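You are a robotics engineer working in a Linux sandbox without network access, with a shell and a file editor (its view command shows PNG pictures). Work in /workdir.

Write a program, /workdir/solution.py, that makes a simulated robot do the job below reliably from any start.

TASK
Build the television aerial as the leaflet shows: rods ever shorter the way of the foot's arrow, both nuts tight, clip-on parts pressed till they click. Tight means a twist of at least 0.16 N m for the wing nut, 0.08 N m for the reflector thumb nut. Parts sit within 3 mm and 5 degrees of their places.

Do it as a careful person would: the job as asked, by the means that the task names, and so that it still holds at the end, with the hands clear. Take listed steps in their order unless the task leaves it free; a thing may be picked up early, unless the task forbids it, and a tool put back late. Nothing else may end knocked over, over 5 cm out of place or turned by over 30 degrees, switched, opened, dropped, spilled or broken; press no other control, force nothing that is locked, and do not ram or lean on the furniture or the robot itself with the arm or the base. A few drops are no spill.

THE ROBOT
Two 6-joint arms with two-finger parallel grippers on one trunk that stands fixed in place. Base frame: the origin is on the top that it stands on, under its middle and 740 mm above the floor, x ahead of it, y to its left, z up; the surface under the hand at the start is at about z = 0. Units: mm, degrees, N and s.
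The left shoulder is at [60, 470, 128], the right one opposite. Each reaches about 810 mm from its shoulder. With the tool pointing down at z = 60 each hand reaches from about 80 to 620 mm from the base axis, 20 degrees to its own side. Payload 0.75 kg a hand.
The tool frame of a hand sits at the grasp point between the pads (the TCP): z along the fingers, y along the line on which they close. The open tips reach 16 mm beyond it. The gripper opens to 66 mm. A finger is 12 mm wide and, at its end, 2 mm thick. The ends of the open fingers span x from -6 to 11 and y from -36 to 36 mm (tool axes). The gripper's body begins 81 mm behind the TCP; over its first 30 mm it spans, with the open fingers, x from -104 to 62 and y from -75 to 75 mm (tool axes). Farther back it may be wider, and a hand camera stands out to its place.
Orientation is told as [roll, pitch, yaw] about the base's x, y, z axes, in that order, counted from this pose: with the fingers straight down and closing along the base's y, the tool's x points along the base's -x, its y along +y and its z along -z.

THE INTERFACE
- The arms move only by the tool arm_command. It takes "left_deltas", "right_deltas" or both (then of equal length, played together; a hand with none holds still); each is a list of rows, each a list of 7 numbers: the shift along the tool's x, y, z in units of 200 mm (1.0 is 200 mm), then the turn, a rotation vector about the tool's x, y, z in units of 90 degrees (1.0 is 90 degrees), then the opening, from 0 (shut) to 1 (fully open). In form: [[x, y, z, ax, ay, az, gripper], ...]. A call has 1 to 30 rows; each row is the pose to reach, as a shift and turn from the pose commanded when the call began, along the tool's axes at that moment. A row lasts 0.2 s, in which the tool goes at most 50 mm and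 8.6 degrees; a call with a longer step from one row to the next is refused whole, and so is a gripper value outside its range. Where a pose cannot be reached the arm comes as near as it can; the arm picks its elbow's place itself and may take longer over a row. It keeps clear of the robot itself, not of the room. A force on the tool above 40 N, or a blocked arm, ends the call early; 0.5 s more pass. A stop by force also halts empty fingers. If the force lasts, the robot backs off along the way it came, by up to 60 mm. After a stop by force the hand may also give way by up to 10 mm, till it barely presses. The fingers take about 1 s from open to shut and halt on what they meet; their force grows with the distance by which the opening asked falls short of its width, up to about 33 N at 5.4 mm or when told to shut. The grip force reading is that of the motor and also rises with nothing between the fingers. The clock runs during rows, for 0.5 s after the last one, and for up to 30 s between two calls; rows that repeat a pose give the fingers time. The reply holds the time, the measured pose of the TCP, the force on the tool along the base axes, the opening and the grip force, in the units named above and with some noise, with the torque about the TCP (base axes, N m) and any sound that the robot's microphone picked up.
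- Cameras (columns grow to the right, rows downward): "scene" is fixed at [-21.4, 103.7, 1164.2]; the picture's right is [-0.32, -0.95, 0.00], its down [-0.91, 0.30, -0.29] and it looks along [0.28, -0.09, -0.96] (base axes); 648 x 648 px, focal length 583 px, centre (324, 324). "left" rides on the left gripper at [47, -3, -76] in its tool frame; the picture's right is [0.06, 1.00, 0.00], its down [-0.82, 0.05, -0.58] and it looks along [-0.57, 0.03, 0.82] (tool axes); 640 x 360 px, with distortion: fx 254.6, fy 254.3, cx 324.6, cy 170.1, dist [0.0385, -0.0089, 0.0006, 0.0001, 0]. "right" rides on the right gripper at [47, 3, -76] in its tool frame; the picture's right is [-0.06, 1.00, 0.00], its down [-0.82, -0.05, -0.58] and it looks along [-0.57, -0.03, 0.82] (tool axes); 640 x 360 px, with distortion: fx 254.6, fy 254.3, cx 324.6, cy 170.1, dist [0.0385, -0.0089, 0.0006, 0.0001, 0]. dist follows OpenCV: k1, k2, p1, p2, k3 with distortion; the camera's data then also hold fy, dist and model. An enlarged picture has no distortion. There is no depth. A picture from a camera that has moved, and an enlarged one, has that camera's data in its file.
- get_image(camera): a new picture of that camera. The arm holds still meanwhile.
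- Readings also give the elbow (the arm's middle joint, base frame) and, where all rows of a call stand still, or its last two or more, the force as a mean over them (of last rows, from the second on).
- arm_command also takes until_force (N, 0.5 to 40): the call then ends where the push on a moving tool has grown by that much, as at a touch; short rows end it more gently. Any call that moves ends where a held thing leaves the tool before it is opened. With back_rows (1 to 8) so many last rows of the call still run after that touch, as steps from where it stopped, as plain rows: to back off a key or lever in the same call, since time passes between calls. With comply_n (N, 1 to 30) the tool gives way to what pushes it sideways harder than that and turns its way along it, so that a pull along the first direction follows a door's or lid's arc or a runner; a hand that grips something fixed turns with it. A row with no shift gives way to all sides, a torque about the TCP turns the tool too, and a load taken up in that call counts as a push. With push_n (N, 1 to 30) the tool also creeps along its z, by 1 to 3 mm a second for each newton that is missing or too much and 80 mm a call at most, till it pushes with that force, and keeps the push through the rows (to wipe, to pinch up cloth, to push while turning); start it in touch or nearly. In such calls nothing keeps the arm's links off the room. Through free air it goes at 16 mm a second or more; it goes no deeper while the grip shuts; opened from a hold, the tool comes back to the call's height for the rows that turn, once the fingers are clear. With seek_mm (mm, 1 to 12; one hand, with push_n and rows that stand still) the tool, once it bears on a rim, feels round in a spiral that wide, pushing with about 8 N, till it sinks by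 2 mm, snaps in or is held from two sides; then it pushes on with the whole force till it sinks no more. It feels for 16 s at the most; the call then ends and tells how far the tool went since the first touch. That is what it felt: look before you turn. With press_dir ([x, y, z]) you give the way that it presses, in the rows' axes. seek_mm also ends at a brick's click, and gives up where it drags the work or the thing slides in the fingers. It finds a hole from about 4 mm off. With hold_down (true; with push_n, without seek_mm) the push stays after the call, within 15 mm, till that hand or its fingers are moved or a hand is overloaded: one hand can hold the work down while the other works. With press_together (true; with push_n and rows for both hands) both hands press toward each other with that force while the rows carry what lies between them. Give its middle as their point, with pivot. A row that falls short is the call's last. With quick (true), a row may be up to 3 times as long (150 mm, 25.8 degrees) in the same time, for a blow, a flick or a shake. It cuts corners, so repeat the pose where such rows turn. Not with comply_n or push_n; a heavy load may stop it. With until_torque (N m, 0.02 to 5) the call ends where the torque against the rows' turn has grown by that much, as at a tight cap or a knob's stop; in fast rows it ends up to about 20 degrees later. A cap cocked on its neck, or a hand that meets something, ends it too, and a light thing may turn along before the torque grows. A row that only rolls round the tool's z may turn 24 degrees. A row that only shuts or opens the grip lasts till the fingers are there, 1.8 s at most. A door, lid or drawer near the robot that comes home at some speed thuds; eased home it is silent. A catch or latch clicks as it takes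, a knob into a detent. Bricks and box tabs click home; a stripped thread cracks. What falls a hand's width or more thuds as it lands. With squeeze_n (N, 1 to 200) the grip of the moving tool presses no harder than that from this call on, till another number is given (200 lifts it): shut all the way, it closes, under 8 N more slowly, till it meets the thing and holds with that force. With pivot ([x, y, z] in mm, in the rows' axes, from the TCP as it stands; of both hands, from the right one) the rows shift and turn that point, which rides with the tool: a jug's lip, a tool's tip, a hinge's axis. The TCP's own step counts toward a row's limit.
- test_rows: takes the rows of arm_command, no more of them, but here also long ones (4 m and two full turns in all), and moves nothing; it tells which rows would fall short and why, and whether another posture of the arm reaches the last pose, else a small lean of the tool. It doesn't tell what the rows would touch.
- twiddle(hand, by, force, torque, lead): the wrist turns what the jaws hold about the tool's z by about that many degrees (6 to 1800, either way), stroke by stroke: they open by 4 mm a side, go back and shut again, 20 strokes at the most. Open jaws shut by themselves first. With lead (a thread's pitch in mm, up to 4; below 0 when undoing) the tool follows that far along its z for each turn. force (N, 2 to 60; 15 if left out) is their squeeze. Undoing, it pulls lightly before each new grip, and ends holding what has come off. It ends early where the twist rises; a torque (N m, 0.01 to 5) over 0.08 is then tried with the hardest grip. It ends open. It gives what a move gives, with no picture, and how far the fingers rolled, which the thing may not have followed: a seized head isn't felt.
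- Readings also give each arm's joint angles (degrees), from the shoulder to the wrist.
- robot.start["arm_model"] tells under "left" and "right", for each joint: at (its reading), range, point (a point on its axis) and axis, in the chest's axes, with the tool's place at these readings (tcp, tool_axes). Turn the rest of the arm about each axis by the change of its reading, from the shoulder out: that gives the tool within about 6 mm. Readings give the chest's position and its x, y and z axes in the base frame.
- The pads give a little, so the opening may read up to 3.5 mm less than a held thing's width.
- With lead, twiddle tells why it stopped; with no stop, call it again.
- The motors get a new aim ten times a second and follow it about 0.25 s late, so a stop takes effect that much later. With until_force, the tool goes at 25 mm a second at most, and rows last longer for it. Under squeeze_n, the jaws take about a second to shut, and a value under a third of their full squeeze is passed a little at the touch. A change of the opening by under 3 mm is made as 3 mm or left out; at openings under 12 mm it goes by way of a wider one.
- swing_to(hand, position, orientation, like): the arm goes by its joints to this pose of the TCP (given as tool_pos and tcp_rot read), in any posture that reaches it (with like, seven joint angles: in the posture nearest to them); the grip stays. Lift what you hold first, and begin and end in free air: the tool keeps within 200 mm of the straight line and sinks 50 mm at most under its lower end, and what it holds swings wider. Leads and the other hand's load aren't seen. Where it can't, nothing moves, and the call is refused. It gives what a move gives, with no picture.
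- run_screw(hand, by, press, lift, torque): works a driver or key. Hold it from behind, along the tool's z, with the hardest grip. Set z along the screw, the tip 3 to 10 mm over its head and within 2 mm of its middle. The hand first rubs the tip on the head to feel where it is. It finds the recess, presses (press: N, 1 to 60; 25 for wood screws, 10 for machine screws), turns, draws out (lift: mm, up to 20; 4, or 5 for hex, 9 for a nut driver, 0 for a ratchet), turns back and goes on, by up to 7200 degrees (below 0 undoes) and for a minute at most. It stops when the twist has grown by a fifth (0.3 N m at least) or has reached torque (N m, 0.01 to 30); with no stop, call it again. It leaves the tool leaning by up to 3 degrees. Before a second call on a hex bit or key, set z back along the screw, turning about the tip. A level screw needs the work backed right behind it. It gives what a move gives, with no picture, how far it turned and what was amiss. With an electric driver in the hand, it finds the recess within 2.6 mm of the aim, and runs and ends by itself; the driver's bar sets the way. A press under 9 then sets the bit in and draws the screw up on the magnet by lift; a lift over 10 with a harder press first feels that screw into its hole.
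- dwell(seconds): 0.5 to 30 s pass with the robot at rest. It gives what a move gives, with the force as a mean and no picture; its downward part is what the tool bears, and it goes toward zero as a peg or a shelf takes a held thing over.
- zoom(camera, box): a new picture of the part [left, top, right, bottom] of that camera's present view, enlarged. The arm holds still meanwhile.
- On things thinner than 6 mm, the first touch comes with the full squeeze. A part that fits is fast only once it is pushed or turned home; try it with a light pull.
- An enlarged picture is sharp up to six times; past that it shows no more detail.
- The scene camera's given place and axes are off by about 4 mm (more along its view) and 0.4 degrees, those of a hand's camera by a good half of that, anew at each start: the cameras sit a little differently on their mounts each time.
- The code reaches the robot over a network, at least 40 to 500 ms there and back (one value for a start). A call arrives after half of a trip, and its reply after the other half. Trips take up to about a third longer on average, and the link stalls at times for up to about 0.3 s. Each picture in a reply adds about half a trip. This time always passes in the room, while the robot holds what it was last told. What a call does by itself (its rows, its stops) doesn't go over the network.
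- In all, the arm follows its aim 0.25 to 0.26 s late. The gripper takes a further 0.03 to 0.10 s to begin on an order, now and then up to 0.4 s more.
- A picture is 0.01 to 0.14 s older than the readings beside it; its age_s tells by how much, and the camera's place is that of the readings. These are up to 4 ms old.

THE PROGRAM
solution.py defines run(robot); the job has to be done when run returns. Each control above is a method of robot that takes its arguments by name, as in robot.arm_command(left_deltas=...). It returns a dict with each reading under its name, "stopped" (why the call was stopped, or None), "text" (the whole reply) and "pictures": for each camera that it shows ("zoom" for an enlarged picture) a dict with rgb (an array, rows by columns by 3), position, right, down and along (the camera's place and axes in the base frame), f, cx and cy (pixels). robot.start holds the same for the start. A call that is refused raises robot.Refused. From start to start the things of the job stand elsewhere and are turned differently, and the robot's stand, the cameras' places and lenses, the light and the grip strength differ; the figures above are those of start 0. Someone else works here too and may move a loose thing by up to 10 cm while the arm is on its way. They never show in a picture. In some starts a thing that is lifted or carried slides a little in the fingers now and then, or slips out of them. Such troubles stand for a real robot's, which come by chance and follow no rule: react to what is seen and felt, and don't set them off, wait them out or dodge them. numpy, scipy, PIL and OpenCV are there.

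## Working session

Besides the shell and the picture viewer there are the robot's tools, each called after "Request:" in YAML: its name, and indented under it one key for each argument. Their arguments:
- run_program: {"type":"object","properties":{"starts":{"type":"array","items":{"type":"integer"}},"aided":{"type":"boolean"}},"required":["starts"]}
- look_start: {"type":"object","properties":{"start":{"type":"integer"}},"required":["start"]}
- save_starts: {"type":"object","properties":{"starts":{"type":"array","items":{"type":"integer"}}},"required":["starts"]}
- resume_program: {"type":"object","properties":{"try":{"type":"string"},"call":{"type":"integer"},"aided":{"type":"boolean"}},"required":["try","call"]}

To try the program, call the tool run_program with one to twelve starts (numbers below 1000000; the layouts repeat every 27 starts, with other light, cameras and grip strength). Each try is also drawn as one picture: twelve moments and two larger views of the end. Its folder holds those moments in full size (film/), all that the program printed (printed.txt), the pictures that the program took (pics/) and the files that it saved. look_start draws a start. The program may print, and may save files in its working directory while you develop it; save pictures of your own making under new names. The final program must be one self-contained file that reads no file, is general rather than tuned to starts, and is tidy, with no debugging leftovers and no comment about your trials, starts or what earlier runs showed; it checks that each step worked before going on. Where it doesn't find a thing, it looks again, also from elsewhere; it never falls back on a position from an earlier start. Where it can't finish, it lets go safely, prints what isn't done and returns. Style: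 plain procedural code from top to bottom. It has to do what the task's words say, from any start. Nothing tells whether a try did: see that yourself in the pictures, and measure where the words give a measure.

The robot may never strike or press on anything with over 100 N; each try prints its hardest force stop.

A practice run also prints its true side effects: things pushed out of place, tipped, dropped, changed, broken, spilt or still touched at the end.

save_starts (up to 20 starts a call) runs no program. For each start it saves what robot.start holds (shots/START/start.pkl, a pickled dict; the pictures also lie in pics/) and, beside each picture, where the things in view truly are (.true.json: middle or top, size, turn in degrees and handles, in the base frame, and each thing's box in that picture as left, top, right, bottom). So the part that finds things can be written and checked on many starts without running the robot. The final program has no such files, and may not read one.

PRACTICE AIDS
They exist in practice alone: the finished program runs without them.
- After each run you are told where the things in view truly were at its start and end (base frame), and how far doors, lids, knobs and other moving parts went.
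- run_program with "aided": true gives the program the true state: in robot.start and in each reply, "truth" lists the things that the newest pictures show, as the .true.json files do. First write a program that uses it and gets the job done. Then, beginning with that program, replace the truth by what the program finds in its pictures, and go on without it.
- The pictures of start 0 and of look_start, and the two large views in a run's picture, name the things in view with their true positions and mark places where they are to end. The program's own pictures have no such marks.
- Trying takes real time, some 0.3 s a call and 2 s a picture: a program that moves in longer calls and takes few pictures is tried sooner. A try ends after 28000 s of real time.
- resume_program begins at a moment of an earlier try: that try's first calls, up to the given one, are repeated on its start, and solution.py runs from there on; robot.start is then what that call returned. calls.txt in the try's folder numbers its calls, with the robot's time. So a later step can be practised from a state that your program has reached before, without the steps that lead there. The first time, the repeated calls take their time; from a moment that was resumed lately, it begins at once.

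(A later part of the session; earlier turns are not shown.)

```bash
cd /workdir && cat src/20_parts.py src/30_vision.py
```

```text
# ---------------------------------------------------------------- the kit (x: the way of the arrow, z: up)

RODS = {"red": (200, -55), "orange": (188, 44), "yellow": (176, 84),
        "green": (164, 124), "blue": (152, 164), "white": (140, 202)}  # length, place on the boom
STUD_AT, DIPOLE_AT = -170, -120


def channel(x, width, leg, web, colour, gap=None):
    """An upturned U that straddles the boom; z = 0 is where it lies on the boom."""
    inner, outer = (gap or P('ch_in', 15.6)) / 2, width / 2
    return [block(x, width, (0, web), colour)] + mirrored(lambda s: [prism(
        [(s * inner, 0), (s * outer, 0), (s * outer, -leg), (s * (inner + P('ch_cw', 1.5)), -leg),
         (s * inner, P('ch_ch', 1.5) - leg)], 0, *span(x), colour)])


def walls(x, y, wall, z, colour):
    return mirrored(lambda s: [block(sorted((s * x / 2, s * (x / 2 - wall))), y, z, colour),
                               block(x - 2 * wall, sorted((s * y / 2, s * (y / 2 - wall))), z, colour)])


def rod_pieces(colour):
    half, height = RODS[colour][0] / 2, P('rod_z', 7.5)
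    return channel(14, P('rod_w', 21.6), P('rod_leg', 12.0), P('rod_top', 13.0), colour) + [
        tube((0, -half, height), (0, half, height), P('rod_d', 5.0), "metal", sides=12)]


def foot_pieces():
    top, outer, inner = P('foot_t', 10.0), P('sock_o', 30.6), P('sock_i', 22.6)
    arrow = [(P('ar0', 50.0), -4), (P('ar1', 80.0), -4), (P('ar1', 80.0), -P('ar2', 11.0)), (P('ar3', 100.0), 0),
             (P('ar1', 80.0), P('ar2', 11.0)), (P('ar1', 80.0), 4), (P('ar0', 50.0), 4)]
    across = P('sock_c', 26.6)
    return [block(240, 110, (0, top), "dark"), mark([(x, y, top) for x, y in arrow], EZ)] + mirrored(
        lambda s: [block(sorted((s * inner / 2, s * outer / 2)), across, (top, 40), "black"),
                   block(across, sorted((s * inner / 2, s * outer / 2)), (top, 40), "black")])


def mast_pieces():
    low, seat, rim = P('mast_low', 92.0), P('mast_seat', 96.0), P('mast_rim', 102.0)
    width, inner = P('mast_w', 21.6), P('mast_in', 15.6)
    return [block(20, 20, (0, low), "metal"), block(64, width, (low, seat), "black"),
            post(0, seat, 119, P('bolt_d', 4.6), "metal", sides=12), post(0, 119, 121, 4, "metal", sides=12)] + mirrored(
        lambda s: [block(64, sorted((s * inner / 2, s * width / 2)), (seat, rim), "black")])


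def boom_pieces():
    pegs = [P('p0', -120.0), P('p1', -55.0), P('p2', 44.0), P('p3', 84.0), P('p4', 124.0), P('p5', 164.0), P('p6', 202.0)]
    return [block(420, 15, (-15, 0), "metal"), hole(0, 0, P('boom_hole', 6.0)), hole(0, -15, P('boom_hole', 6.0), -1),
            post(P('stud', -170.0), 0, P('stud_h', 9.5), P('stud_d', 3.6), "metal", sides=10)] + [
        post(x, 0, P('peg_h', 2.2), P('peg_d', 3.6), "metal", sides=10) for x in pegs]


def clamp_pieces():
    web = P('cl_web', 3.0)
    return channel(30, P('cl_w', 21.6), P('cl_leg', 8.0), web, "metal") + [
        hole(0, web, P('cl_hole', 6.0)), hole(0, 0, P('cl_hole', 6.0), -1)]


def wing_nut_pieces():
    wing = [(P('w0x', 6.0), P('w0z', 2.0)), (P('w1x', 17.0), P('w1z', 9.0)), (P('w2x', 18.0), P('w2z', 17.0)),
            (P('w3x', 11.0), P('w3z', 17.0)), (P('w4x', 5.0), P('w4z', 9.0))]
    hub = P('hub_h', 9.0)
    return [post(0, 0, hub, P('hub_d', 13.6), "metal"), hole(0, hub, P('w_hole', 5.4)), hole(0, 0, P('w_hole', 5.4), -1)] + mirrored(
        lambda s: [prism([(s * x, z) for x, z in wing], 1, *span(P('wing_t', 3.0)), "metal")])


def reflector_pieces():
    back, web, width = P('rf_back', -40.0), P('rf_web', 3.0), P('rf_w', 21.6)
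    bars = (P('rf_z0', 15.0), P('rf_z1', 48.0), P('rf_z2', 80.0))
    x = P('rf_x', -34.0)
    return channel((back, P('rf_front', 10.0)), width, P('rf_leg', 11.0), web, "black") + [
        block((P('rf_p0', -40.0), P('rf_p1', -28.0)), P('rf_pw', 14.0), (web, P('rf_top', 89.0)), "black"),
        hole(0, web, P('rf_hole', 4.8))] + [
        tube((x, -125, z), (x, 125, z), P('rf_d', 6.0), "metal", sides=12) for z in bars]


def thumb_nut_pieces():
    collar = P('th_c', 4.0)
    return [post(0, 0, collar, P('th_cd', 11.0), "brass"), post(0, collar, P('th_h', 14.0), P('th_d', 15.7), "brass"),
            hole(0, P('th_h', 14.0), P('th_hole', 4.4)), hole(0, 0, P('th_hole', 4.4), -1)]


def dipole_pieces():
    floor, rim, z, x, reach = P('dp_floor', 6.0), P('dp_rim', 24.0), P('dp_z', 11.0), P('dp_x', 11.0), P('dp_r', 102.0)
    bend = [(x * np.cos(a), reach + x * np.sin(a), z) for a in np.radians([0, 45, 90, 135, 180])]
    path = [(x, 22, z)] + bend + [(-x, 22, z)]
    loop = mirrored(lambda s: [tube(np.multiply(p, (1, s, 1)), np.multiply(q, (1, s, 1)), P('dp_d', 6.0), "metal", sides=10,
                                    caps=False) for p, q in zip(path, path[1:])])
    return (channel(P('dp_l', 30.0), P('dp_w', 21.6), P('dp_leg', 12.0), P('dp_web', 3.0), "black")
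            + [block(38, 44, (P('dp_web', 3.0), floor), "black")] + walls(38, 44, P('dp_wall', 3.0), (floor, rim), "black") + loop)


def balun_pieces():
    board, nut, neck = P('bl_t', 1.6), P('bl_hex', 12.0), P('bl_neck', 27.0)
    hexagon = [(P('bl_hd', 6.4) * np.cos(a), P('bl_hd', 6.4) * np.sin(a)) for a in np.radians(np.arange(6) * 60)]
    return [block(P('bl_x', 31.0), P('bl_y', 37.0), (0, board), "board"), prism(hexagon, 2, board, nut, "mixed"),
            post(0, nut, neck, P('bl_d', 9.4), "brass"), post(0, neck, P('bl_top', 31.0), P('bl_d', 9.4), "brass", end=P('bl_e', 4.0))] + mirrored(
        lambda s: [block(P('bl_cx', 12.0), sorted((s * P('bl_c0', 9.5), s * P('bl_c1', 15.0))), (board, P('bl_cz', 5.6)), "mixed")])


def lid_pieces():
    top, skirt = P('ld_top', 3.0), P('ld_skirt', 7.0)
    x, y = P('ld_x', 43.0), P('ld_y', 49.0)
    return [block(x, y, (0, top), "grey"), hole(0, top, P('ld_hole', 10.4)), hole(0, 0, P('ld_hole', 10.4), -1)] + walls(
        x, y, 2, (-skirt, 0), "grey")


def cap_pieces():
    d, h = P('cap_d', 16.0), P('cap_h', 15.0)
    return [post(0, 0, h, d, "red"), post(0, h, P('cap_top', 17.0), d, "red", end=P('cap_e', 11.3)), hole(0, 0, P('cap_hole', 10.0), -1)]


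def finger_pieces(s, sections):
    """One finger, with y = 0 at its pad, from its cross-sections (z, x from, x to, y from, y to)."""
    rings = [[(x0, s * y0, z), (x1, s * y0, z), (x1, s * y1, z), (x0, s * y1, z)] for z, x0, x1, y0, y1 in sections]
    return [loft(a, b, "black") for a, b in zip(rings, rings[1:])]


FINGER_AS_SEEN = [(16, -1.4, 8.7, -0.4, 0.2), (-30, -14.9, 18.2, 2.7, 19.7), (-50, -29, 30, 5.5, 26), (-81, -25, 25, 7, 27)]
FINGER_HULL = [(16.3, -2, 9.3, -0.2, 1.2), (-50, -29.5, 30.5, 3, 27), (-81, -27, 27, 4, 28)]


def board_pieces():
    top, w = P('rest_top', 20.0), P('rest_w', 14.0)
    rests = [((P('rk0', 240.0), P('rk1', 445.0)), P('rky', 45.0)), ((P('dr0', -338.0), P('dr1', -302.0)), P('dry', 20.0)),
             ((P('rr0', -423.0), P('rr1', -367.0)), P('dry', 20.0))]
    x, y, a, b, c, h = P('mh_x', -255.0), P('mh_y', -112.0), P('mh_a', 11.0), P('mh_b', 17.0), P('mh_c', 9.0), P('mh_h', 18.0)
    holder = mirrored(lambda s: [block(sorted((x + s * a, x + s * b)), (y - c, y + c), (8, h), "wood"),
                                 block((x - c, x + c), sorted((y + s * a, y + s * b)), (8, h), "wood")])
    return [block(P('bd_x', 900.0), P('bd_y', 340.0), (0, 8), "mat")] + holder + [
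        block(along, (at - w / 2, at + w / 2), (8, top), "wood") for along, at in rests]


def leaflet_pieces():
    """The card on its stand; it faces -y."""
    return [prism([(0, 6), (153, 260), (153, 0), (0, 0)], 0, -210, 210, "white")]


def tray_pieces():
    return [block(P('tr_x', 170.0), P('tr_y', 340.0), (0, 8), "mat")]


PIECES = {"board": board_pieces, "tray": tray_pieces, "leaflet": leaflet_pieces, "foot": foot_pieces, "mast": mast_pieces,
          "boom": boom_pieces, "clamp": clamp_pieces,
          "wing nut": wing_nut_pieces, "reflector": reflector_pieces, "thumb nut": thumb_nut_pieces,
          "dipole": dipole_pieces, "balun": balun_pieces, "lid": lid_pieces, "cap": cap_pieces}
SHAPES = {name: make_shape(pieces(), 2.0 if name in ("board", "tray", "leaflet") else 0.7) for name, pieces in PIECES.items()}
SHAPES.update({colour: make_shape(rod_pieces(colour)) for colour in RODS})

# The leaflet's steps in order. For each part: what it goes on, its place there, the turn after which it fits again,
# and how far over its place it first meets what it goes on.
STEPS = {"mast": ("foot", (0, 0, 14), 180, 26), "boom": ("mast", (0, 0, 111), 360, 25),
         "clamp": ("boom", (0, 0, 0), 180, 10), "wing nut": ("boom", (0, 0, 3), 30, 7),
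         "reflector": ("boom", (STUD_AT, 0, 0), 360, 12), "thumb nut": ("boom", (STUD_AT, 0, 3.7), 30, 5.6),
         "dipole": ("boom", (DIPOLE_AT, 0, 0), 180, 12), "balun": ("dipole", (0, 0, 7), 180, 17),
         "lid": ("dipole", (0, 0, 25), 180, 13), "cap": ("dipole", (0, 0, 27), 30, 11),
         **{colour: ("boom", (x, 0, 0), 180, 12) for colour, (_, x) in RODS.items()}}
ROUND = ("thumb nut", "cap")
SOFT = {"cap": 4}   # parts that give in a grip, and how hard they may be squeezed

# ---------------------------------------------------------------- seeing: fit the edges of known shapes to pictures
# A body is a dict with a pose "T" and a "shape"; a camera is a dict with a pose "T".

def camera_pose(picture):
    axes = np.column_stack([picture["right"], picture["down"], picture["along"]])
    return pose(picture["position"], Rotation.from_matrix(axes).as_matrix())


def make_view(picture, camera):
    image = cv2.GaussianBlur(np.asarray(picture["rgb"], np.float32), (0, 0), 0.8)
    slope = np.linalg.norm(image[::3, 2::3][:, :-1] - image[::3, :-2:3][:, :-1], axis=2) / 2
    grain = np.median(slope / (image[::3, 2::3][:, :-1].mean(2) + 30))
    return {"camera": camera, "f": picture["f"], "centre": np.array([picture["cx"], picture["cy"]]) - 0.5,
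            "image": image, "size": np.array(image.shape[1::-1]), "faint": max(0.008, 2.0 * grain)}


def project(view, points):
    """Pixels of points that are given in the camera's frame."""
    return view["centre"] + view["f"] * points[..., :2] / np.maximum(points[..., 2:], 1e-3)


def hidden(points, eye, body, grow):
    """Which of the points (room frame) the body hides from the eye."""
    back = inv(body["T"])
    points, eye, shape = apply(back, points), apply(back, eye), body["shape"]
    rays = points - eye
    share = np.clip((shape["centre"] - eye) @ rays.T / np.sum(rays * rays, 1), 0, 1)
    near = np.linalg.norm(eye + share[:, None] * rays - shape["centre"], axis=1) < shape["radius"] + grow + 1
    out = np.zeros(len(points), bool)
    if near.any():
        normals, offsets = shape["planes"][:, :3].astype(np.float32), (shape["planes"][:, 3] + grow).astype(np.float32)
        start = points[near].astype(np.float32) @ normals.T - offsets
        fall = start - (normals @ eye.astype(np.float32) - offsets)
        cross = start / np.where(np.abs(fall) < 1e-6, np.float32(1e-6), fall)
        enter = np.maximum.reduceat(np.where(fall >= 0, cross, np.float32(0)), shape["first"], axis=1)
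        leave = np.minimum.reduceat(np.where(fall < 0, cross, np.float32(1)), shape["first"], axis=1)
        out[near] = np.any(np.minimum(leave, 1) > np.maximum(enter, 0), axis=1)
    return out


def blind(view):
    """The parts of the robot that hide things in the view; some of them ride with the camera."""
    return [dict(body, T=view["camera"]["T"] @ body["T"]) if "rides" in body else body for body in view.get("blind", ())]


def outline(view, body, others=(), most=300, border=4):
    """The body's visible edge samples: their indices, pixels, normals in the picture and depths."""
    shape = body["shape"]
    M = inv(view["camera"]["T"]) @ body["T"]
    eye = inv(M)[:3, 3]
    rays = eye - shape["points"]
    fa, fb = np.einsum("ij,ij->i", rays, shape["na"]) > 0, np.einsum("ij,ij->i", rays, shape["nb"]) > 0
    index = np.flatnonzero(np.where(shape["smooth"], fa != fb, fa | fb))
    local = apply(M, shape["points"][index])
    pixels = project(view, local)
    tangents = project(view, local + 0.1 * shape["along"][index] @ M[:3, :3].T) - pixels
    length = np.linalg.norm(tangents, axis=1)
    keep = (local[:, 2] > 20) & np.all((pixels > border) & (pixels < view["size"] - 1 - border), 1)
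    keep = np.flatnonzero(keep & (length * local[:, 2] > 0.025 * view["f"]))
    keep = keep[::1 + len(keep) // (2 * most)]
    points, eye = apply(body["T"], shape["points"][index[keep]]), view["camera"]["T"][:3, 3]
    free = ~hidden(points, eye, body, -0.06)
    for other in [*others, *blind(view)]:
        if other is not body and free.any():
            free[free] = ~hidden(points[free], eye, other, other.get("halo", -0.3))
    keep = keep[free]
    keep = keep[np.unique(np.linspace(0, len(keep) - 1, min(most, len(keep))).astype(int))]
    normals = tangents[keep, ::-1] * [1, -1] / length[keep, None]
    return index[keep], pixels[keep], normals, local[keep, 2]


def edges_across(view, pixels, normals, reach):
    """The four strongest edges along each normal: their offsets and strengths (0 to 1)."""
    steps = np.arange(-reach - 2, reach + 3, dtype=np.float32)
    aside = np.array([-2.5, 0, 2.5])[None, :, None, None] * (normals[:, ::-1] * [1, -1])[:, None, None, :]
    grid = pixels[:, None, None, :] + aside + steps[None, None, :, None] * normals[:, None, None, :]
    profile = cv2.remap(view["image"], grid.reshape(-1, len(steps), 2).astype(np.float32), None, cv2.INTER_LINEAR,
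                        borderMode=cv2.BORDER_REPLICATE).reshape(len(pixels), 3, len(steps), 3).mean(1)
    slope = np.linalg.norm(profile[:, 2:] - profile[:, :-2], axis=2) / 2
    before, here, after = slope[:, :-2], slope[:, 1:-1], slope[:, 2:]
    contrast = np.where((here >= before) & (here > after), here / (profile[:, 2:-2].mean(2) + 30), 0)
    offsets = steps[2:-2] + (after - before) / np.maximum(2 * (2 * here - before - after), 1e-6)
    best = np.argsort(-contrast, axis=1)[:, :4]
    contrast = np.take_along_axis(contrast, best, 1)
    strength = contrast ** 2 / (contrast ** 2 + (2 * view["faint"]) ** 2)
    return np.take_along_axis(offsets, best, 1), strength * (0.5 + 0.5 * contrast / (contrast[:, :1] + 1e-6))


def edge_maps(view, shrink):
    """For eight directions, how near each pixel of the shrunk picture is to an edge with that normal."""
    if ("edges", shrink) not in view:
        image = cv2.resize(view["image"], None, fx=1 / shrink, fy=1 / shrink, interpolation=cv2.INTER_AREA)
        level = 8 * (cv2.blur(image, (3, 3)).mean(2) + 30)
        gx, gy = cv2.Sobel(image, cv2.CV_32F, 1, 0), cv2.Sobel(image, cv2.CV_32F, 0, 1)
        c, s = (gx * gx - gy * gy).sum(2) / level ** 2, 2 * (gx * gy).sum(2) / level ** 2
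        power = np.hypot(c, s) + 1e-9
        strength = power / (power + (2.5 * view["faint"] * shrink ** 0.5) ** 2)
        strength *= power / cv2.dilate(power, np.ones((3, 3)))
        maps = []
        for angle in np.arange(8) * np.pi / 4:
            response = strength * np.maximum((c * float(np.cos(angle)) + s * float(np.sin(angle))) / power, 0) ** 2
            near = np.maximum(response, 0.8 * cv2.dilate(response, np.ones((3, 3))))
            maps.append(np.maximum(near, 0.45 * cv2.dilate(response, np.ones((5, 5)))))
        view["edges", shrink] = np.array(maps, np.float32)
    return view["edges", shrink]


def slide_scores(maps, layers, pixels, reach, size):
    """The mean of the maps under the pixels, for every shift of up to reach pixels."""
    total = np.zeros((2 * reach + 1, 2 * reach + 1), np.float32)
    width, height = map(int, size)
    for layer, (u, v) in zip(layers.tolist(), np.round(pixels).astype(int).tolist()):
        u0, v0, u1, v1 = max(u - reach, 0), max(v - reach, 0), min(u + reach + 1, width), min(v + reach + 1, height)
        if u1 > u0 and v1 > v0:
            total[v0 - v + reach:v1 - v + reach, u0 - u + reach:u1 - u + reach] += maps[layer][v0:v1, u0:u1]
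    return total / max(len(pixels), 1)


def directions(normals):
    return np.round(np.arctan2(normals[:, 1], normals[:, 0]) * 8 / np.pi).astype(int) % 8


def best_shift(view, pixels, normals, reach):
    """The shift of up to reach pixels that lays the samples on edges best."""
    shrink = 2 if reach < 40 else 3 if reach < 90 else 4
    small = int(reach / shrink) + 1
    maps = edge_maps(view, shrink)
    scores = slide_scores(maps, directions(normals), (pixels + 0.5) / shrink - 0.5, small, maps.shape[:0:-1])
    steps = np.arange(-small, small + 1)
    scores -= 0.06 * np.hypot(*np.meshgrid(steps, steps)) / small
    v, u = np.unravel_index(np.argmax(scores), scores.shape)
    return np.array([steps[u], steps[v]]) * shrink


def cross_matrix(v):
    return np.array([[0, -v[2], v[1]], [v[2], 0, -v[0]], [-v[1], v[0], 0]])


def tie(a, b, mm, degrees, relative=None):
    """What is known beforehand: b stays at its pose relative to a (or to the room) within so much."""
    if relative is None:
        relative = b["T"].copy() if a is None else inv(a["T"]) @ b["T"]
    return a, b, relative, 1 / np.concatenate([np.broadcast_to(mm, 3), np.radians(np.broadcast_to(degrees, 3))])


def solve_poses(matches, ties, free, blur):
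    """One Gauss-Newton step on the free poses; edges count by how near they are, on the scale blur."""
    slot = {id(node): slice(6 * i, 6 * i + 6) for i, node in enumerate(free)}
    H, g = 1e-9 * np.eye(6 * len(free)), np.zeros(6 * len(free))

    def add(terms, residual, weight):
        terms = [(slot[id(node)], J) for node, J in terms if id(node) in slot]
        for rows, J in terms:
            g[rows] += J.T @ (weight * residual)
            for columns, K in terms:
                H[rows, columns] += J.T @ (weight[:, None] * K)

    for m in matches:
        view, body, normals = m["view"], m["body"], m["normals"]
        M = inv(view["camera"]["T"]) @ body["T"]
        local = apply(M, m["points"])
        scale = view["f"] / local[:, 2]
        miss = np.sum(project(view, local) * normals, 1)[:, None] - m["at"]
        sigma = np.hypot(0.6, body["shape"]["haze"][m["index"]] * scale)
        off = miss if m["guide"] is None else m["guide"][:, None] - m["at"]
        odds = m["strength"] * np.exp(-0.5 * (off / np.maximum(sigma, blur * m["reach"])[:, None]) ** 2)
        residual = np.sum(odds * miss, 1) / (odds.sum(1) + 1e-9)
        m.update(guide=None, weight=odds.sum(1) / (odds.sum(1) + 0.15), residual=residual, sigma=sigma)
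        G = scale[:, None] * np.column_stack([normals, -np.sum(normals * local[:, :2], 1) / local[:, 2]])
        B = G @ M[:3, :3]
        weight = m["weight"] / (9 * np.maximum(sigma, 0.5 * blur * m["reach"]) ** 2)
        add([(body, np.hstack([B, np.cross(m["points"], B)])), (view["camera"], np.hstack([-G, np.cross(G, local)]))],
            residual, weight)
        m["terms"] = (B, G, local, weight)
    for a, b, relative, stiffness in ties:
        error = inv(relative if a is None else a["T"] @ relative) @ b["T"]
        back = inv(relative)
        R = back[:3, :3]
        lever = np.block([[R, cross_matrix(back[:3, 3]) @ R], [np.zeros((3, 3)), R]])
        add([(b, np.eye(6)), (a, -lever)], np.concatenate([error[:3, 3], rotvec(error)]), stiffness ** 2)
    step = -np.linalg.solve(H, g)
    for node in free:
        d = step[slot[id(node)]]
        node["T"] = node["T"] @ pose(d[:3], cv2.Rodrigues(d[3:])[0])
    return H


def outlines(views, bodies, others, most, search):
    """Each body's outline in each view, slid by up to search mm onto the edges there; a "group" slides as one."""
    for view in views:
        groups = {}
        for body in bodies:
            line = outline(view, body, others, most)
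            if len(line[0]) >= 8:
                groups.setdefault(body.get("group", id(body)), []).append((body, *line))
        for group in groups.values():
            pixels, normals, depths = (np.concatenate([line[k] for line in group]) for k in (2, 3, 4))
            shift = best_shift(view, pixels, normals, search * view["f"] / np.median(depths)) if search else 0
            for body, index, pixels, normals, depths in group:
                yield view, body, index, pixels + shift, normals, np.max(body["shape"]["haze"][index] * view["f"] / depths)


def support(matches):
    """Which share of the edges has been found, where the few across a long thing count as much as the many along it."""
    found, counts = np.zeros((2, len(matches), 6))
    for i, m in enumerate(matches):
        sector = np.round(np.arctan2(m["normals"][:, 1], m["normals"][:, 0]) * 6 / np.pi).astype(int) % 6
        found[i], counts[i] = np.bincount(sector, m["weight"] > 0.5, 6), np.bincount(sector, minlength=6)
    return np.sum(found / (counts + 12)) / (np.sum(counts / (counts + 12)) + 1e-6)


def fit(views, bodies, free, ties, others=(), search=0.0, rounds=(10, 5, 3), most=300):
    """Moves the free bodies and cameras till the bodies' edges lie on the pictures' edges.

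    Notes in each body which share of its edges was "matched", out of how many "seen", and their "support"."""
    others = list(others) + [b for b in bodies if not any(b is o for o in others)]
    for turn, reach in enumerate(rounds):
        matches = []
        for view, body, index, pixels, normals, haze in outlines(views, bodies, others, most, search * (turn == 0)):
            offsets, strength = edges_across(view, pixels, normals, max(reach, min(int(2 * haze) + 2, 10)))
            guide = np.sum(pixels * normals, 1)
            matches.append({"view": view, "body": body, "points": body["shape"]["points"][index], "index": index,
                            "normals": normals, "at": guide[:, None] + offsets, "strength": strength,
                            "guide": guide, "reach": reach})
        for blur in (0.5, 0.4, 0.3, 0.2):
            information = solve_poses(matches, ties, free, blur)
    for body in bodies:
        own = [m for m in matches if m["body"] is body]
        weights = np.concatenate([m["weight"] for m in own] + [[]])
        body.update(seen=len(weights), matched=np.sum(weights > 0.5) / max(len(weights), 1), support=support(own))
    return information, matches
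```

```bash
cd /workdir && cat src/70_find.py src/75_survey.py
```

```text
# ---------------------------------------------------------------- finding things whose place is not known
# A colour is a range of log(red / green), log(blue / green) and log brightness, in the light that makes the mat MAT.

MAT = np.array([-0.33, -0.14, 0.0], np.float32)
COLOURS = {"metal": ((-0.15, 0.05), (-0.12, 0.05), (-0.25, 2)), "grey": ((-0.08, 0.02), (-0.04, 0.04), (-0.15, 0.9)),
           "white": ((-0.08, 0.05), (-0.1, 0.03), (0.2, 2)), "black": ((-0.12, 0.05), (-0.06, 0.06), (-3, -0.35)),
           "dark": ((-0.1, 0.05), (-0.05, 0.08), (-3, -0.1)), "red": ((0.6, 2), (-0.25, 0.05), (-0.8, 0.4)),
           "orange": ((0.35, 0.8), (-1.1, -0.45), (-0.5, 0.5)), "yellow": ((0, 0.2), (-2, -0.8), (-0.35, 0.7)),
           "green": ((-1.1, -0.5), (-0.8, -0.35), (-0.7, 0.3)), "blue": ((-0.7, -0.25), (0.38, 0.9), (-0.7, 0.3)),
           "brass": ((-0.05, 0.3), (-1.1, -0.58), (-0.8, 0.3)), "board": ((-0.5, -0.3), (-0.55, -0.32), (-0.8, -0.2)),
           "mat": ((-0.4, -0.26), (-0.18, -0.1), (-0.35, 0.3)), "wood": ((0.05, 0.25), (-0.42, -0.22), (-0.5, 0.4)),
           "mixed": ((-0.5, 0.7), (-1, 0.1), (-2, 0.3))}
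LABELS = {colour: i + 1 for i, colour in enumerate(COLOURS)}
LIGHT = {}   # camera -> how it shows the mat

UPRIGHT, UPTURNED, ON_SIDE, ON_END = np.eye(3), rot(EX, 180), rot(EX, 90), rot(EY, 90)
# For each part, in the order of the search: the colour and the point to look for, and the ways in which it may lie,
# each with the turn about the vertical after which it looks the same again.
LOOKS = {"foot": ("black", (0, 0, 30), [(rot(EZ, yaw), 90) for yaw in (0, 90, 180, 270)]),
         "dipole": ("black", (0, 0, 12), [(UPRIGHT, 180), (UPTURNED, 180), (ON_END, 360)]),
         "reflector": ("black", (-15, 0, 0), [(UPRIGHT, 360), (ON_END.T, 360), (rot(EY, 115), 360)]),
         "lid": ("grey", (0, 0, 0), [(UPRIGHT, 180), (UPTURNED, 180)]),
         "boom": ("metal", (0, 0, -7.5), [(UPRIGHT, 180)]),
         "mast": ("metal", (0, 0, 50), [(ON_SIDE, 360), (UPRIGHT, 180), (rot(EY, 77), 360)]),
         **{colour: (colour, (0, 0, 2), [(UPRIGHT, 180), (ON_END, 360), (rot(EY, 120), 360), (UPTURNED, 180)]) for colour in RODS},
         "balun": ("board", (0, 0, 2), [(UPRIGHT, 180), (rot(EX, 120), 360), (rot(EY, 116), 360)]),
         "clamp": ("metal", (0, 0, 0), [(UPRIGHT, 180), (UPTURNED, 180), (ON_SIDE, 360), (ON_END, 360)]),
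         "wing nut": ("metal", (0, 0, 7), [(ON_SIDE, 360), (UPRIGHT, 180), (UPTURNED, 180), (rot(EX, 124), 360)]),
         "thumb nut": ("brass", (0, 0, 8), [(UPRIGHT, 1), (UPTURNED, 1), (ON_SIDE, 360)]),
         "cap": ("red", (0, 0, 8), [(UPRIGHT, 1), (UPTURNED, 1), (ON_SIDE, 360)])}
PLATES = ("mat", "dark", "wood")   # colours of faces on which things may lie


def tints(image):
    red, green, blue = np.moveaxis(np.log(image + 12), -1, 0)
    return np.stack([red - green, blue - green, np.log(image.mean(-1) + 12)], -1)


def likeness(tint, colour):
    low, high = np.array(COLOURS[colour], np.float32).T
    beyond = np.maximum(np.maximum(low - tint, tint - high), 0) / np.array([0.07, 0.07, 0.18], np.float32)
    return 1 / (1 + np.sum(beyond * beyond, -1)) ** 1.5


def paint(view, bodies, skip=()):
    """A picture of the bodies in which each pixel holds the label of its colour."""
    canvas, back = np.zeros(view["size"][::-1], np.uint8), inv(view["camera"]["T"])
    for body in bodies:
        for solid in sorted(body["shape"]["solids"], key=lambda s: -s["size"]):
            corners = apply(back @ body["T"], solid["corners"])
            if corners[:, 2].max() > 20 and solid["colour"] not in skip:
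                corners[:, 2] = np.maximum(corners[:, 2], 5)
                hull = cv2.convexHull(np.int32(16 * np.clip(project(view, corners), -2e4, 2e4)))
                cv2.fillConvexPoly(canvas, hull, LABELS[solid["colour"]], shift=4)
    return canvas


def light_of(view):
    """How the view shows the mat; where too little of it is in sight, as that camera last did."""
    name, tint = view["camera"].get("hand", "scene"), tints(view["image"][::5, ::5])
    if "board" in WORLD:
        mat = paint(view, [*WORLD.values(), *blind(view)])[::5, ::5] == LABELS["mat"]
        if mat.sum() > 400:
            LIGHT[name] = np.median(tint[mat], 0)
    green = tint[..., 0] + tint[..., 1]
    return LIGHT.get(name, np.median(tint[green <= np.percentile(green, 20)], 0))


def free_pixels(level, known):
    return level["clear"] & (cv2.dilate(paint(level, known, PLATES), np.ones((3, 3))) == 0)


def level_view(view, low, high, scale, known=()):
    """The view as from the same eye looking straight down, of the bench from low to high at scale pixels a mm."""
    eye, down = view["camera"]["T"][:3, 3], UPTURNED
    out = {"camera": {"T": pose(eye, down)}, "f": scale * (eye[2] - 12), "faint": view["faint"], "scale": scale,
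           "centre": scale * np.array([eye[0] - low[0], high[1] - eye[1]]),
           "size": np.int32(scale * np.subtract(high, low)[:2])}
    lenses = [np.array([[v["f"], 0, v["centre"][0]], [0, v["f"], v["centre"][1]], [0, 0, 1]]) for v in (view, out)]
    warp, size = lenses[1] @ down.T @ view["camera"]["T"][:3, :3] @ np.linalg.inv(lenses[0]), out["size"].tolist()
    if "light" not in view:
        view["light"] = light_of(view)
        view["clear"] = cv2.erode(np.uint8((paint(view, blind(view)) == 0) & view["image"].any(2)), np.ones((9, 9)))
    out["image"] = cv2.warpPerspective(view["image"], warp, size, borderMode=cv2.BORDER_REPLICATE)
    out["clear"] = cv2.warpPerspective(view["clear"], warp, size) > 0
    out["free"] = free_pixels(out, known)
    out["tint"] = tints(out["image"]) - view["light"] + MAT
    coarse = cv2.resize(np.uint8(np.clip(128 + 80 * out["tint"], 0, 255)), None, fx=0.33 / scale, fy=0.33 / scale)
    ground = (np.float32(cv2.resize(cv2.medianBlur(coarse, 27), size)) - 128) / 80
    out["odd"] = np.minimum(np.linalg.norm((out["tint"] - ground) * np.float32([5, 5, 3]), axis=2), 1)
    return out


def support_height(points):
    """The height of the bench, a board or the foot's plate under each of the points."""
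    height = np.zeros(len(points))
    for name in ("board", "tray", "foot"):
        if name in WORLD:
            plate = WORLD[name]["shape"]["solids"][0]["corners"].max(0)
            inside = np.all(np.abs(apply(inv(WORLD[name]["T"]), points)[:, :2]) < plate[:2], 1)
            height[inside] = WORLD[name]["T"][2, 3] + plate[2]
    return height


def laid_down(T, shape, eye):
    """The pose moved along the line of sight till the shape rests on what is under it."""
    points = apply(T, shape["probes"])
    ray = eye - apply(T, shape["centre"])
    ground = support_height(points)
    rise = np.max(ground - points[:, 2]) if np.mean(ground > ground.min()) > 0.25 else ground.min() - points[:, 2].min()
    return shifted(T, ray / ray[2] * rise)


def slide(level, shape, T, reach, near=None):
    """Slides the shape over the level view by up to reach mm; gives the best score and pose.

    With near (a pixel), only what lies round that counts."""
    body, reach = body_at(T, shape), int(reach * level["scale"])
    if ("maps", id(shape)) not in level:
        wanted = {solid["colour"] for solid in shape["solids"]}
        colours = [np.where(level["free"], likeness(level["tint"], c), np.float32(0.25)) if c in wanted else None for c in COLOURS]
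        level["maps", id(shape)] = np.where(level["free"], edge_maps(level, 1), np.float32(0.25)), colours
    edges, colours = level["maps", id(shape)]
    _, pixels, normals, _ = outline(level, body, most=150 if near is None else 500, border=-reach)
    labels = paint(dict(level, f=level["f"] / 2, centre=level["centre"] / 2, size=level["size"] // 2), [body])
    inside = cv2.findNonZero(labels)
    inside = np.zeros((0, 2), int) if inside is None else inside.reshape(-1, 2)
    if near is not None:
        keep = np.flatnonzero(np.linalg.norm(pixels - near, axis=1) < 36 * level["scale"])
        pixels, normals = pixels[keep[::1 + len(keep) // 70]], normals[keep[::1 + len(keep) // 70]]
        inside = inside[np.linalg.norm(2 * inside - near, axis=1) < 36 * level["scale"]]
    if len(pixels) < 8 or not len(inside):
        return 0, T
    found = labels[inside[:, 1], inside[:, 0]]
    groups = [inside[found == label] for label in np.unique(found)]
    inside = np.vstack([g[np.linspace(0, len(g) - 1, 6 + 30 * len(g) // len(inside)).astype(int)] for g in groups])
    scores = (0.6 * slide_scores(edges, directions(normals), pixels, reach, level["size"])
              + 0.4 * slide_scores(colours, labels[inside[:, 1], inside[:, 0]] - 1, 2 * inside, reach, level["size"]))
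    v, u = np.unravel_index(np.argmax(scores), scores.shape)
    mm = (level["camera"]["T"][2, 3] - middle(body)[2]) / level["f"]
    return scores[v, u], shifted(T, mm * np.array([u - reach, reach - v, 0]))


def best_slide(level, shape, poses, reach, near=None):
    return max((slide(level, shape, T, reach, near) for T in poses), key=lambda result: result[0])


def turns_about(T, point, angles):
    return [pose(point, rot(EZ, angle)) @ pose(-point) @ T for angle in angles]


def whole_boom(level, T):
    """From a pose that lies somewhere along the boom, the one that has both ends right."""
    for _ in range(2):
        T = best_slide(level, SHAPES["boom"], [T @ pose(EX * x) for x in range(-200, 201, 20)], 11)[1]
        score, T = best_slide(level, SHAPES["boom"], turns_about(T, T[:3, 3], np.arange(-3, 4) * 0.4), 4)
    return score, T


def guesses(view, name, spot, known, reach=10):
    """The likeliest poses, with scores, of the part whose marked point shows near this spot of the bench."""
    _, anchor, rests = LOOKS[name]
    shape, eye = SHAPES[name], view["camera"]["T"][:3, 3]
    large, half = shape["radius"] > 40, (2 if name == "boom" else 1.2) * shape["radius"] + reach + 35
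    level = level_view(view, spot - half, spot + half, 1.0 if large else 1.5, known)
    near, found = project(level, apply(inv(level["camera"]["T"]), spot)) if large else None, []
    for rest, period in rests:
        starts = turns_about(pose(spot - rest @ anchor, rest), spot, range(0, period, 15))
        tries = [slide(level, shape, laid_down(T, shape, eye), reach, near) for T in starts]
        scores = np.array([score for score, _ in tries])
        peaks = np.flatnonzero((scores >= np.roll(scores, 1)) & (scores >= np.roll(scores, -1)) & (scores > 0.36))
        for score, T in (tries[i] for i in peaks[np.argsort(-scores[peaks])][:2]):
            for step in (4, 1.3) if large else (5,):
                score, T = best_slide(level, shape, turns_about(T, apply(T, anchor), np.arange(-2, 3) * step), 5)
            found.append((score, T))
    if name == "boom" and found:
        return [whole_boom(level, max(found, key=lambda f: f[0])[1])]
    if name == "mast":
        found = [best_slide(level, shape, [T @ pose(EZ * z) for z in (-30, -15, 0, 15, 30)], 8) if T[2, 2] < 0.5 else (score, T)
                 for score, T in found + [(0, T @ pose(EZ * 100, UPTURNED)) for _, T in found]]
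    return found


def seeds(level, name, count):
    """The spots of the bench that stand out most in the colour and size of the part, and by how much."""
    colour, scale = LOOKS[name][0], level["scale"]
    size = np.linalg.norm(np.ptp(np.vstack([s["corners"] for s in SHAPES[name]["solids"] if s["colour"] == colour]), axis=0))
    like = cv2.GaussianBlur(likeness(level["tint"], colour) * level["odd"] * level["free"], (0, 0), 2 * scale)
    _, patches, boxes, centres = cv2.connectedComponentsWithStats(np.uint8(like > 0.25))
    fitting = np.exp(-0.4 * np.abs(np.log(np.hypot(boxes[:, 2], boxes[:, 3]) / (scale * size)))) * (np.arange(len(boxes)) > 0)
    strength = cv2.GaussianBlur(like, (0, 0), 4.5 * scale) * np.float32(fitting)[patches]
    rows, columns = np.nonzero(patches)
    strength[rows, columns] *= 1 - 0.3 * np.tanh(np.hypot(*((columns, rows) - centres[patches[rows, columns]].T)) / (scale * size))
    strength[paint(level, [WORLD[n] for n in ("tray", "foot") if n in WORLD and n != name]) > 0] *= 0.4
    out = []
    while len(out) < count and strength.max() > 0.05:
        v, u = np.unravel_index(np.argmax(strength), strength.shape)
        out.append((strength[v, u], level["camera"]["T"][:3, 3] * [1, 1, 0] + [*((u, v) - level["centre"]) * [1, -1] / scale, 12]))
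        strength[patches == patches[v, u]] *= 0.6
        cv2.circle(strength, (int(u), int(v)), int(22 * scale), 0, -1)
    return out


def rest_tie(body):
    """A loose part lies on what is under it, about as flat as it does now; at a board's edge that is less sure."""
    up, points = np.abs(body["T"][2, :3]), apply(body["T"], body["shape"]["probes"])
    edge = np.ptp(support_height(points + 4 * np.sign(points - middle(body)))) > 1
    return tie(None, body, 6 - (2 if edge else 5) * up ** 8, 12 if edge else 4 + 6 * up)


def best_views(views, body, known):
    """The views, one a camera and three at most, that show the body best."""
    if len(views) == 1:
        return views
    worth, chosen = [], {}
    for view in views:
        local = apply(inv(view["camera"]["T"]), middle(body))
        off = np.abs(project(view, local) - view["size"] / 2) - view["size"] / 2
        near = local[2] > 20 and off.max() * local[2] < body["shape"]["radius"] * view["f"]
        points = apply(body["T"], body["shape"]["probes"][::1 + len(body["shape"]["probes"]) // 40])
        pixels = project(view, apply(inv(view["camera"]["T"]), points))
        inside = points[np.all((pixels > 0) & (pixels < view["size"]), 1) & near]
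        shown = in_sight(view["camera"]["T"][:3, 3], inside, [*known, *blind(view)]).sum() if len(inside) else 0
        worth.append(shown / len(points) * min(view["f"] / np.linalg.norm(local), 3))
    for i in np.argsort(worth)[::-1]:
        if worth[i] > 0.5 * max(worth):
            chosen.setdefault(id(views[i]["camera"]), views[i])
    return list(chosen.values())[:3]


def best_twin(views, body, known):
    """The boom either way round, on any face and slid along itself: the pose whose ends, pegs and stud the views bear out."""
    shape, slides, options = body["shape"], np.arange(-30, 30.1, 0.5), []
    for yaw, roll in itertools.product((0, 180), (0, 90, 180, 270)):
        T, evidence = body["T"] @ pose(-7.5 * EZ, rot(EZ, yaw) @ rot(EX, roll)) @ pose(7.5 * EZ), np.zeros(len(slides))
        for view in views:
            index, _, normals, _ = outline(view, body_at(T, shape), known, 4000, border=-40)
            across = np.abs(shape["along"][index, 0]) < 0.7
            pixels = project(view, apply(inv(view["camera"]["T"]) @ T, shape["points"][index[across]] + slides[:, None, None] * EX))
            sides = [np.clip(np.round(pixels + s * normals[across]), 0, view["size"] - 1).astype(int) for s in (-1.5, 1.5)]
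            a, b = (view["image"][side[..., 1], side[..., 0]] for side in sides)
            contrast = np.linalg.norm(a - b, axis=2) / (1.5 * (a + b).mean(2) + 90)
            strength = contrast ** 2 / (contrast ** 2 + (2 * view["faint"]) ** 2)
            evidence += (strength * np.all((pixels > 2) & (pixels < view["size"] - 3), 2)).sum(1)
        options.append((evidence.max() - np.median(evidence), T @ pose(slides[np.argmax(evidence)] * EX)))
    return max(options, key=lambda option: option[0])[1]


def colour_score(view, name, body, known):
    """How well the colours in and round the body's outline agree with it, and which share of it is in sight."""
    low = middle(body) - 1.3 * body["shape"]["radius"] - 35
    level = level_view(view, low, 2 * middle(body) - low, 1.0 if body["shape"]["radius"] > 40 else 1.5, known)
    labels, own = paint(level, [body]), LOOKS[name][0]
    likes = {colour: likeness(level["tint"][where], colour) for colour, label in LABELS.items()
             if (where := (labels == label) & level["free"]).any()}
    if own not in likes:
        return 0.0, 0.0
    ring = (cv2.dilate(labels, np.ones((11, 11))) > 0) & (cv2.dilate(labels, np.ones((5, 5))) == 0) & level["free"]
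    spill = np.sum(likeness(level["tint"][ring], own) * level["odd"][ring]) / (1 + ring.sum())
    return (likes[own].mean() + np.concatenate([*likes.values()]).mean()) / 2 - spill, level["free"][labels > 0].mean()


def wrong_end(view, body):
    """Whether the end of the cap that faces the camera is the other one, as told by the dark of its bore."""
    T = inv(view["camera"]["T"]) @ body["T"]
    facing = unit(T[:3, 3]) @ T[:3, 2]
    rings = [apply(T, circle((0, 0, 0 if facing > 0 else 17), EZ, diameter, 12)) for diameter in (5, 13)]
    pixels = [np.clip(project(view, ring), 0, view["size"] - 1).astype(int) for ring in rings]
    inner, outer = (view["image"][at[:, 1], at[:, 0]].mean() for at in pixels)
    return abs(facing) > 0.5 and (inner < 0.85 * outer) != (facing > 0)


def judge(views, name, T, known):
    """The part fitted to the views from this pose on, with how well its edges and colours agree with them."""
    body, eye = body_at(T, SHAPES[name], edges=0.0, colour=0.0, shown=0.0, seen=0, support=0.0), views[0]["camera"]["T"][:3, 3]
    body["T"] = laid_down(T, body["shape"], eye)
    views = best_views(views, body, known)
    if not views:
        return body
    fit(views, [body], [body], [rest_tie(body)], known, search=5 * (len(views) > 1), rounds=(9, 6))
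    if name == "boom":
        body["T"] = best_twin(views, body, known)
    _, matches = fit(views, [body], [body], [rest_tie(body)], known, rounds=(4, 3), most=1500)
    if len(views) == 1:
        body["T"] = laid_down(body["T"], body["shape"], eye)
    if body["seen"] > 25:
        colours, shares = np.array([colour_score(view, name, body, known) for view in views]).T
        body.update(edges=min(np.concatenate([m["weight"] for m in matches]).mean(), body["support"] + 0.05), shown=shares.max(),
                    colour=np.average(colours, weights=shares + 1e-6))
        body["edges"] -= 0.15 * (name == "cap" and wrong_end(views[0], body))
    return body


def recognise(views, name, spots, known, reach=10, also=()):
    """The best fit of the part near any of the spots, each of which goes with a view; or None."""
    found = sorted((g for view, spot in spots for g in guesses(view, name, spot, known, reach)), key=lambda g: -g[0])
    poses = [*also] + [T for score, T in found[:6] if score > max(0.4, found[0][0] - 0.15)]
    bodies = [judge(views, name, T, known) for T in poses]
    if name == "reflector" and bodies:   # its post and bars look the same with the channel on the other side
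        bodies.append(judge(views, name, max(bodies, key=lambda body: body["edges"])["T"] @ pose(-68 * EX, rot(EZ, 180)), known))
    for body in bodies:
        rivals = max(b["seen"] for b in bodies if np.linalg.norm(middle(b) - middle(body)) < 20 + 0.5 * b["shape"]["radius"])
        body["score"] = body["edges"] + 0.5 * body["colour"]
        body["rank"] = body["score"] + 0.2 * body["shown"] - 0.6 * (body["edges"] - 0.3) * (1 - body["seen"] / max(rivals, 1))
    return max(bodies, key=lambda body: body["rank"], default=None)


def find_fixtures(view):
    """Finds the kit's board, the tray of leads and the leaflet, and corrects the fixed camera's pose by the board."""
    level = level_view(view, (-150, -1150), (850, 900), 0.4)
    score, T = best_slide(level, SHAPES["board"], [pose((340, 0, 0), rot(EZ, yaw)) for yaw in range(-100, -79, 2)], 330)
    board = WORLD["board"] = body_at(T, SHAPES["board"])
    fit([view], [board], [board, SCENE], [tie(None, SCENE, 5, 0.5), tie(None, board, (9, 9, 0.01), (0.01, 0.01, 2))],
        rounds=(14, 8, 4), most=600)
    if board["matched"] < 0.4:
        raise Trouble("the kit's board is not in sight")
    del view["light"]
    whole = dict(make_view(SCENE["picture"], SCENE), blind=RIG["arms at start"])
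    level = level_view(whole, (-150, -1150), (1250, 900), 0.4)
    for name, places in (("tray", [(580, 0, 0)]), ("leaflet", [(x, 185, 0) for x in range(-160, 161, 40)])):
        T = best_slide(level, SHAPES[name], [board["T"] @ pose(place) for place in places], 30)[1]
        body = WORLD[name] = body_at(T, SHAPES[name])
        fit([view, whole], [body], [body], [tie(None, body, (20, 20, 0.01), (0.01, 0.01, 3))], search=15)


# ---------------------------------------------------------------- the survey: what lies where, and how the arms truly stand

REJECTED = []   # (name, place) of what looked like a part from afar, but was none


def look_for(views, names):
    """Searches the views for the parts; those found go into the world. A view tells the "area" that it shows."""
    levels = [(view, level_view(view, *view["area"], 1.0 if view["camera"] is SCENE else 0.7)) for view in views if "area" in view]
    for name in names:
        known, spots, chosen = [body for other, body in WORLD.items() if other != name], [], []
        for view, level in levels:
            spots += [(strength, view, spot) for strength, spot in seeds(dict(level, free=free_pixels(level, known)), name, 4)]
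        for _, view, spot in sorted(spots, key=lambda s: -s[0]):
            if (sum(np.linalg.norm(spot - other) < 20 for _, other in chosen) < 2
                    and not any(name == other and np.linalg.norm((spot - place)[:2]) < 25 for other, place in REJECTED)):
                chosen.append((view, spot))
        for batch in (chosen[:2], chosen[2:4], chosen[4:8]):
            body = recognise(views, name, batch, known)
            if body and body["shown"] > 0.45 and body["score"] > max(0.86, WORLD.get(name, {}).get("score", 0)):
                WORLD[name] = body
                if body["score"] > 1.05:
                    break
    if "foot" in names and "foot" in WORLD:
        T = WORLD["foot"]["T"]
        WORLD["foot"]["T"] = pose([*T[:2, 3], 8], frame(T[:3, 3], T[:3, 1], EZ)[:3, :3])


def missing():
    return [name for name in LOOKS if name not in WORLD]


def register(view, degrees):
    """Finds the pose of a hand's camera, which may be off by so many degrees, from the known things."""
    camera, bodies, results = view["camera"], standing(), []
    start = camera["T"]
    for roll in range(-degrees, degrees + 1, 2):
        camera["T"] = start @ pose(R=rot(EZ, roll))
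        outlines = [outline(view, body, bodies, 60) for body in bodies]
        pixels, normals = (np.vstack([o[k] for o in outlines]) for k in (1, 2))
        if len(pixels) < 30:
            continue
        right, down = np.degrees(best_shift(view, pixels, normals, (0.03 + 0.024 * degrees) * view["f"]) / (1.15 * view["f"]))
        camera["T"] = camera["T"] @ pose(R=rot(EY, -right) @ rot(EX, down))
        fit([view], bodies, [camera], [tie(None, camera, 2 + 2 * degrees, 1 + degrees / 2)], rounds=(14, 10, 6, 3), most=80)
        results.append((sum(b["matched"] * b["seen"] for b in bodies) / (30 + sum(b["seen"] for b in bodies)), camera["T"]))
    share, camera["T"] = max(results, key=lambda result: result[0], default=(0, start))
    return share > 0.45


def mount_from(view):
    """Where the camera sits on its hand, going by the fingertips in its view."""
    arm, camera = ARM[view["camera"]["hand"]], view["camera"]
    tool = {"T": camera["T"] @ inv(arm["mount"])}
    tips = finger_bodies(tool["T"], arm["width"], FINGERTIPS)
    ties = [tie(None, tool, 3, 0.3)] + [tie(tool, tip, (0.01, 0.05, 0.01), 0.01) for tip in tips]
    fit([dict(view, blind=())], tips, [tool] + tips, ties, rounds=(22, 12, 6, 3))
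    return inv(tool["T"]) @ camera["T"]


def fit_model(hand):
    """Fits the arm's errors to the camera poses that have been measured."""
    arm = ARM[hand]
    qs = np.array([camera["q"] for camera in arm["samples"]])
    seen = np.array([inv(camera["T"]) for camera in arm["samples"]])
    slack = np.diag([0.7] * 3 + [np.radians(0.12)] * 3) ** 2
    weights = np.array([np.linalg.inv(np.linalg.cholesky(camera["doubt"] + slack)) for camera in arm["samples"]])

    def misfit(scaled):
        errors = seen @ modelled_pose(hand, qs, scaled * MODEL_SPREAD) @ arm["mount"]
        errors = np.hstack([errors[:, :3, 3], Rotation.from_matrix(errors[:, :3, :3]).as_rotvec()])
        return np.r_[np.einsum("nij,nj->ni", weights, errors).ravel(), scaled]

    arm["model"] = least_squares(misfit, arm["model"] / MODEL_SPREAD, loss="soft_l1", f_scale=2.0).x * MODEL_SPREAD
    update_pose(hand)


def adjust_all(views):
    """Fits all cameras and all things to all the views at once, and the arms to the cameras."""
    cameras = list({id(view["camera"]): view["camera"] for view in views if view["camera"] is not SCENE}.values())
    bodies = standing()
    ties = [tie(None, camera, 8, 2) for camera in cameras] + [tie(None, SCENE, 5, 0.5)]
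    for name, body in WORLD.items():
        flat = {"board": (0.01, 0.01), "tray": (3, 1), "leaflet": (5, 1), "foot": (3, 1)}.get(name)
        ties.append(tie(None, body, (flat[0], flat[0], 0.02), (0.02, 0.02, flat[1])) if flat else rest_tie(body))
    information, _ = fit(views, bodies, cameras + [SCENE] + bodies, ties, rounds=(7, 3), most=150)
    doubts = np.linalg.inv(information)
    for i, camera in enumerate(cameras):
        camera["doubt"] = doubts[6 * i:6 * i + 6, 6 * i:6 * i + 6]
    for hand in {camera["hand"] for camera in cameras}:
        fit_model(hand)


def complete(views):
    """Brings all views into agreement, drops what they do not bear out and looks for what is missing."""
    adjust_all(views)
    for name in LOOKS:
        if name in WORLD and WORLD[name]["matched"] < 0.62:
            del WORLD[name]
    if missing():
        look_for(views, missing())
    adjust_all(views)


def learn_from(view):
    """Uses a hand's wide view to know the arm better. Tells whether it was of use."""
    camera = view["camera"]
    arm = ARM[camera["hand"]]
    if not (len(arm["samples"]) > 1 and register(view, 2) or register(view, 4 if len(arm["samples"]) > 2 else 8)):
        return False
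    camera["doubt"] = np.diag([1.5] * 3 + [np.radians(0.3)] * 3) ** 2
    arm["samples"].append(camera)
    fit_model(camera["hand"])
    return True


def scan_aims(hand):
    """Spots spread over the hand's half of the bench, first those with most known things round them."""
    board, s = WORLD["board"]["T"][:3, 3], -SIDE[hand]
    aims = [np.array([x, y, 10.0]) for x, y in ((board[0] + 25, board[1] + 70 * s), (board[0] + 50, board[1] + 300 * s),
                                                (board[0] + 40, board[1] + 430 * s), (190, 300 * s), (200, 60 * s))]
    return sorted(aims, key=lambda aim: -min(3, sum(np.linalg.norm(middle(b) - aim) < 170 for b in standing("board"))))


def survey():
    """Finds the things on the bench and calibrates both arms."""
    picture = RIG["robot"].start["pictures"]["scene"]
    SCENE.update(picture=picture, T=camera_pose(picture))
    for hand in HANDS:
        rest(hand)
    views = [dict(scene_view(), area=(BENCH.min(0), BENCH.max(0)))]
    find_fixtures(views[0])
    look_for(views, missing())
    for hand in HANDS:
        mounts = []
        for aim in scan_aims(hand):
            if go_and_look(hand, aim):
                camera = hand_camera(hand)
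                wide, close = hand_view(camera), dict(hand_view(camera, aim, 260), area=(aim - 230, aim + 230))
                mounts.append(mount_from(close))
                ARM[hand]["mount"] = mounts[np.argmin([sum(gap(a, b)[0] for b in mounts) for a in mounts])]
                wide["blind"] = close["blind"] = blind_spots(camera)
                if learn_from(wide):
                    views += [wide, close]
        rest(hand)
        if len(ARM[hand]["samples"]) < 3:
            raise Trouble(f"the {hand} camera does not see enough of the bench")
    complete(views)
```

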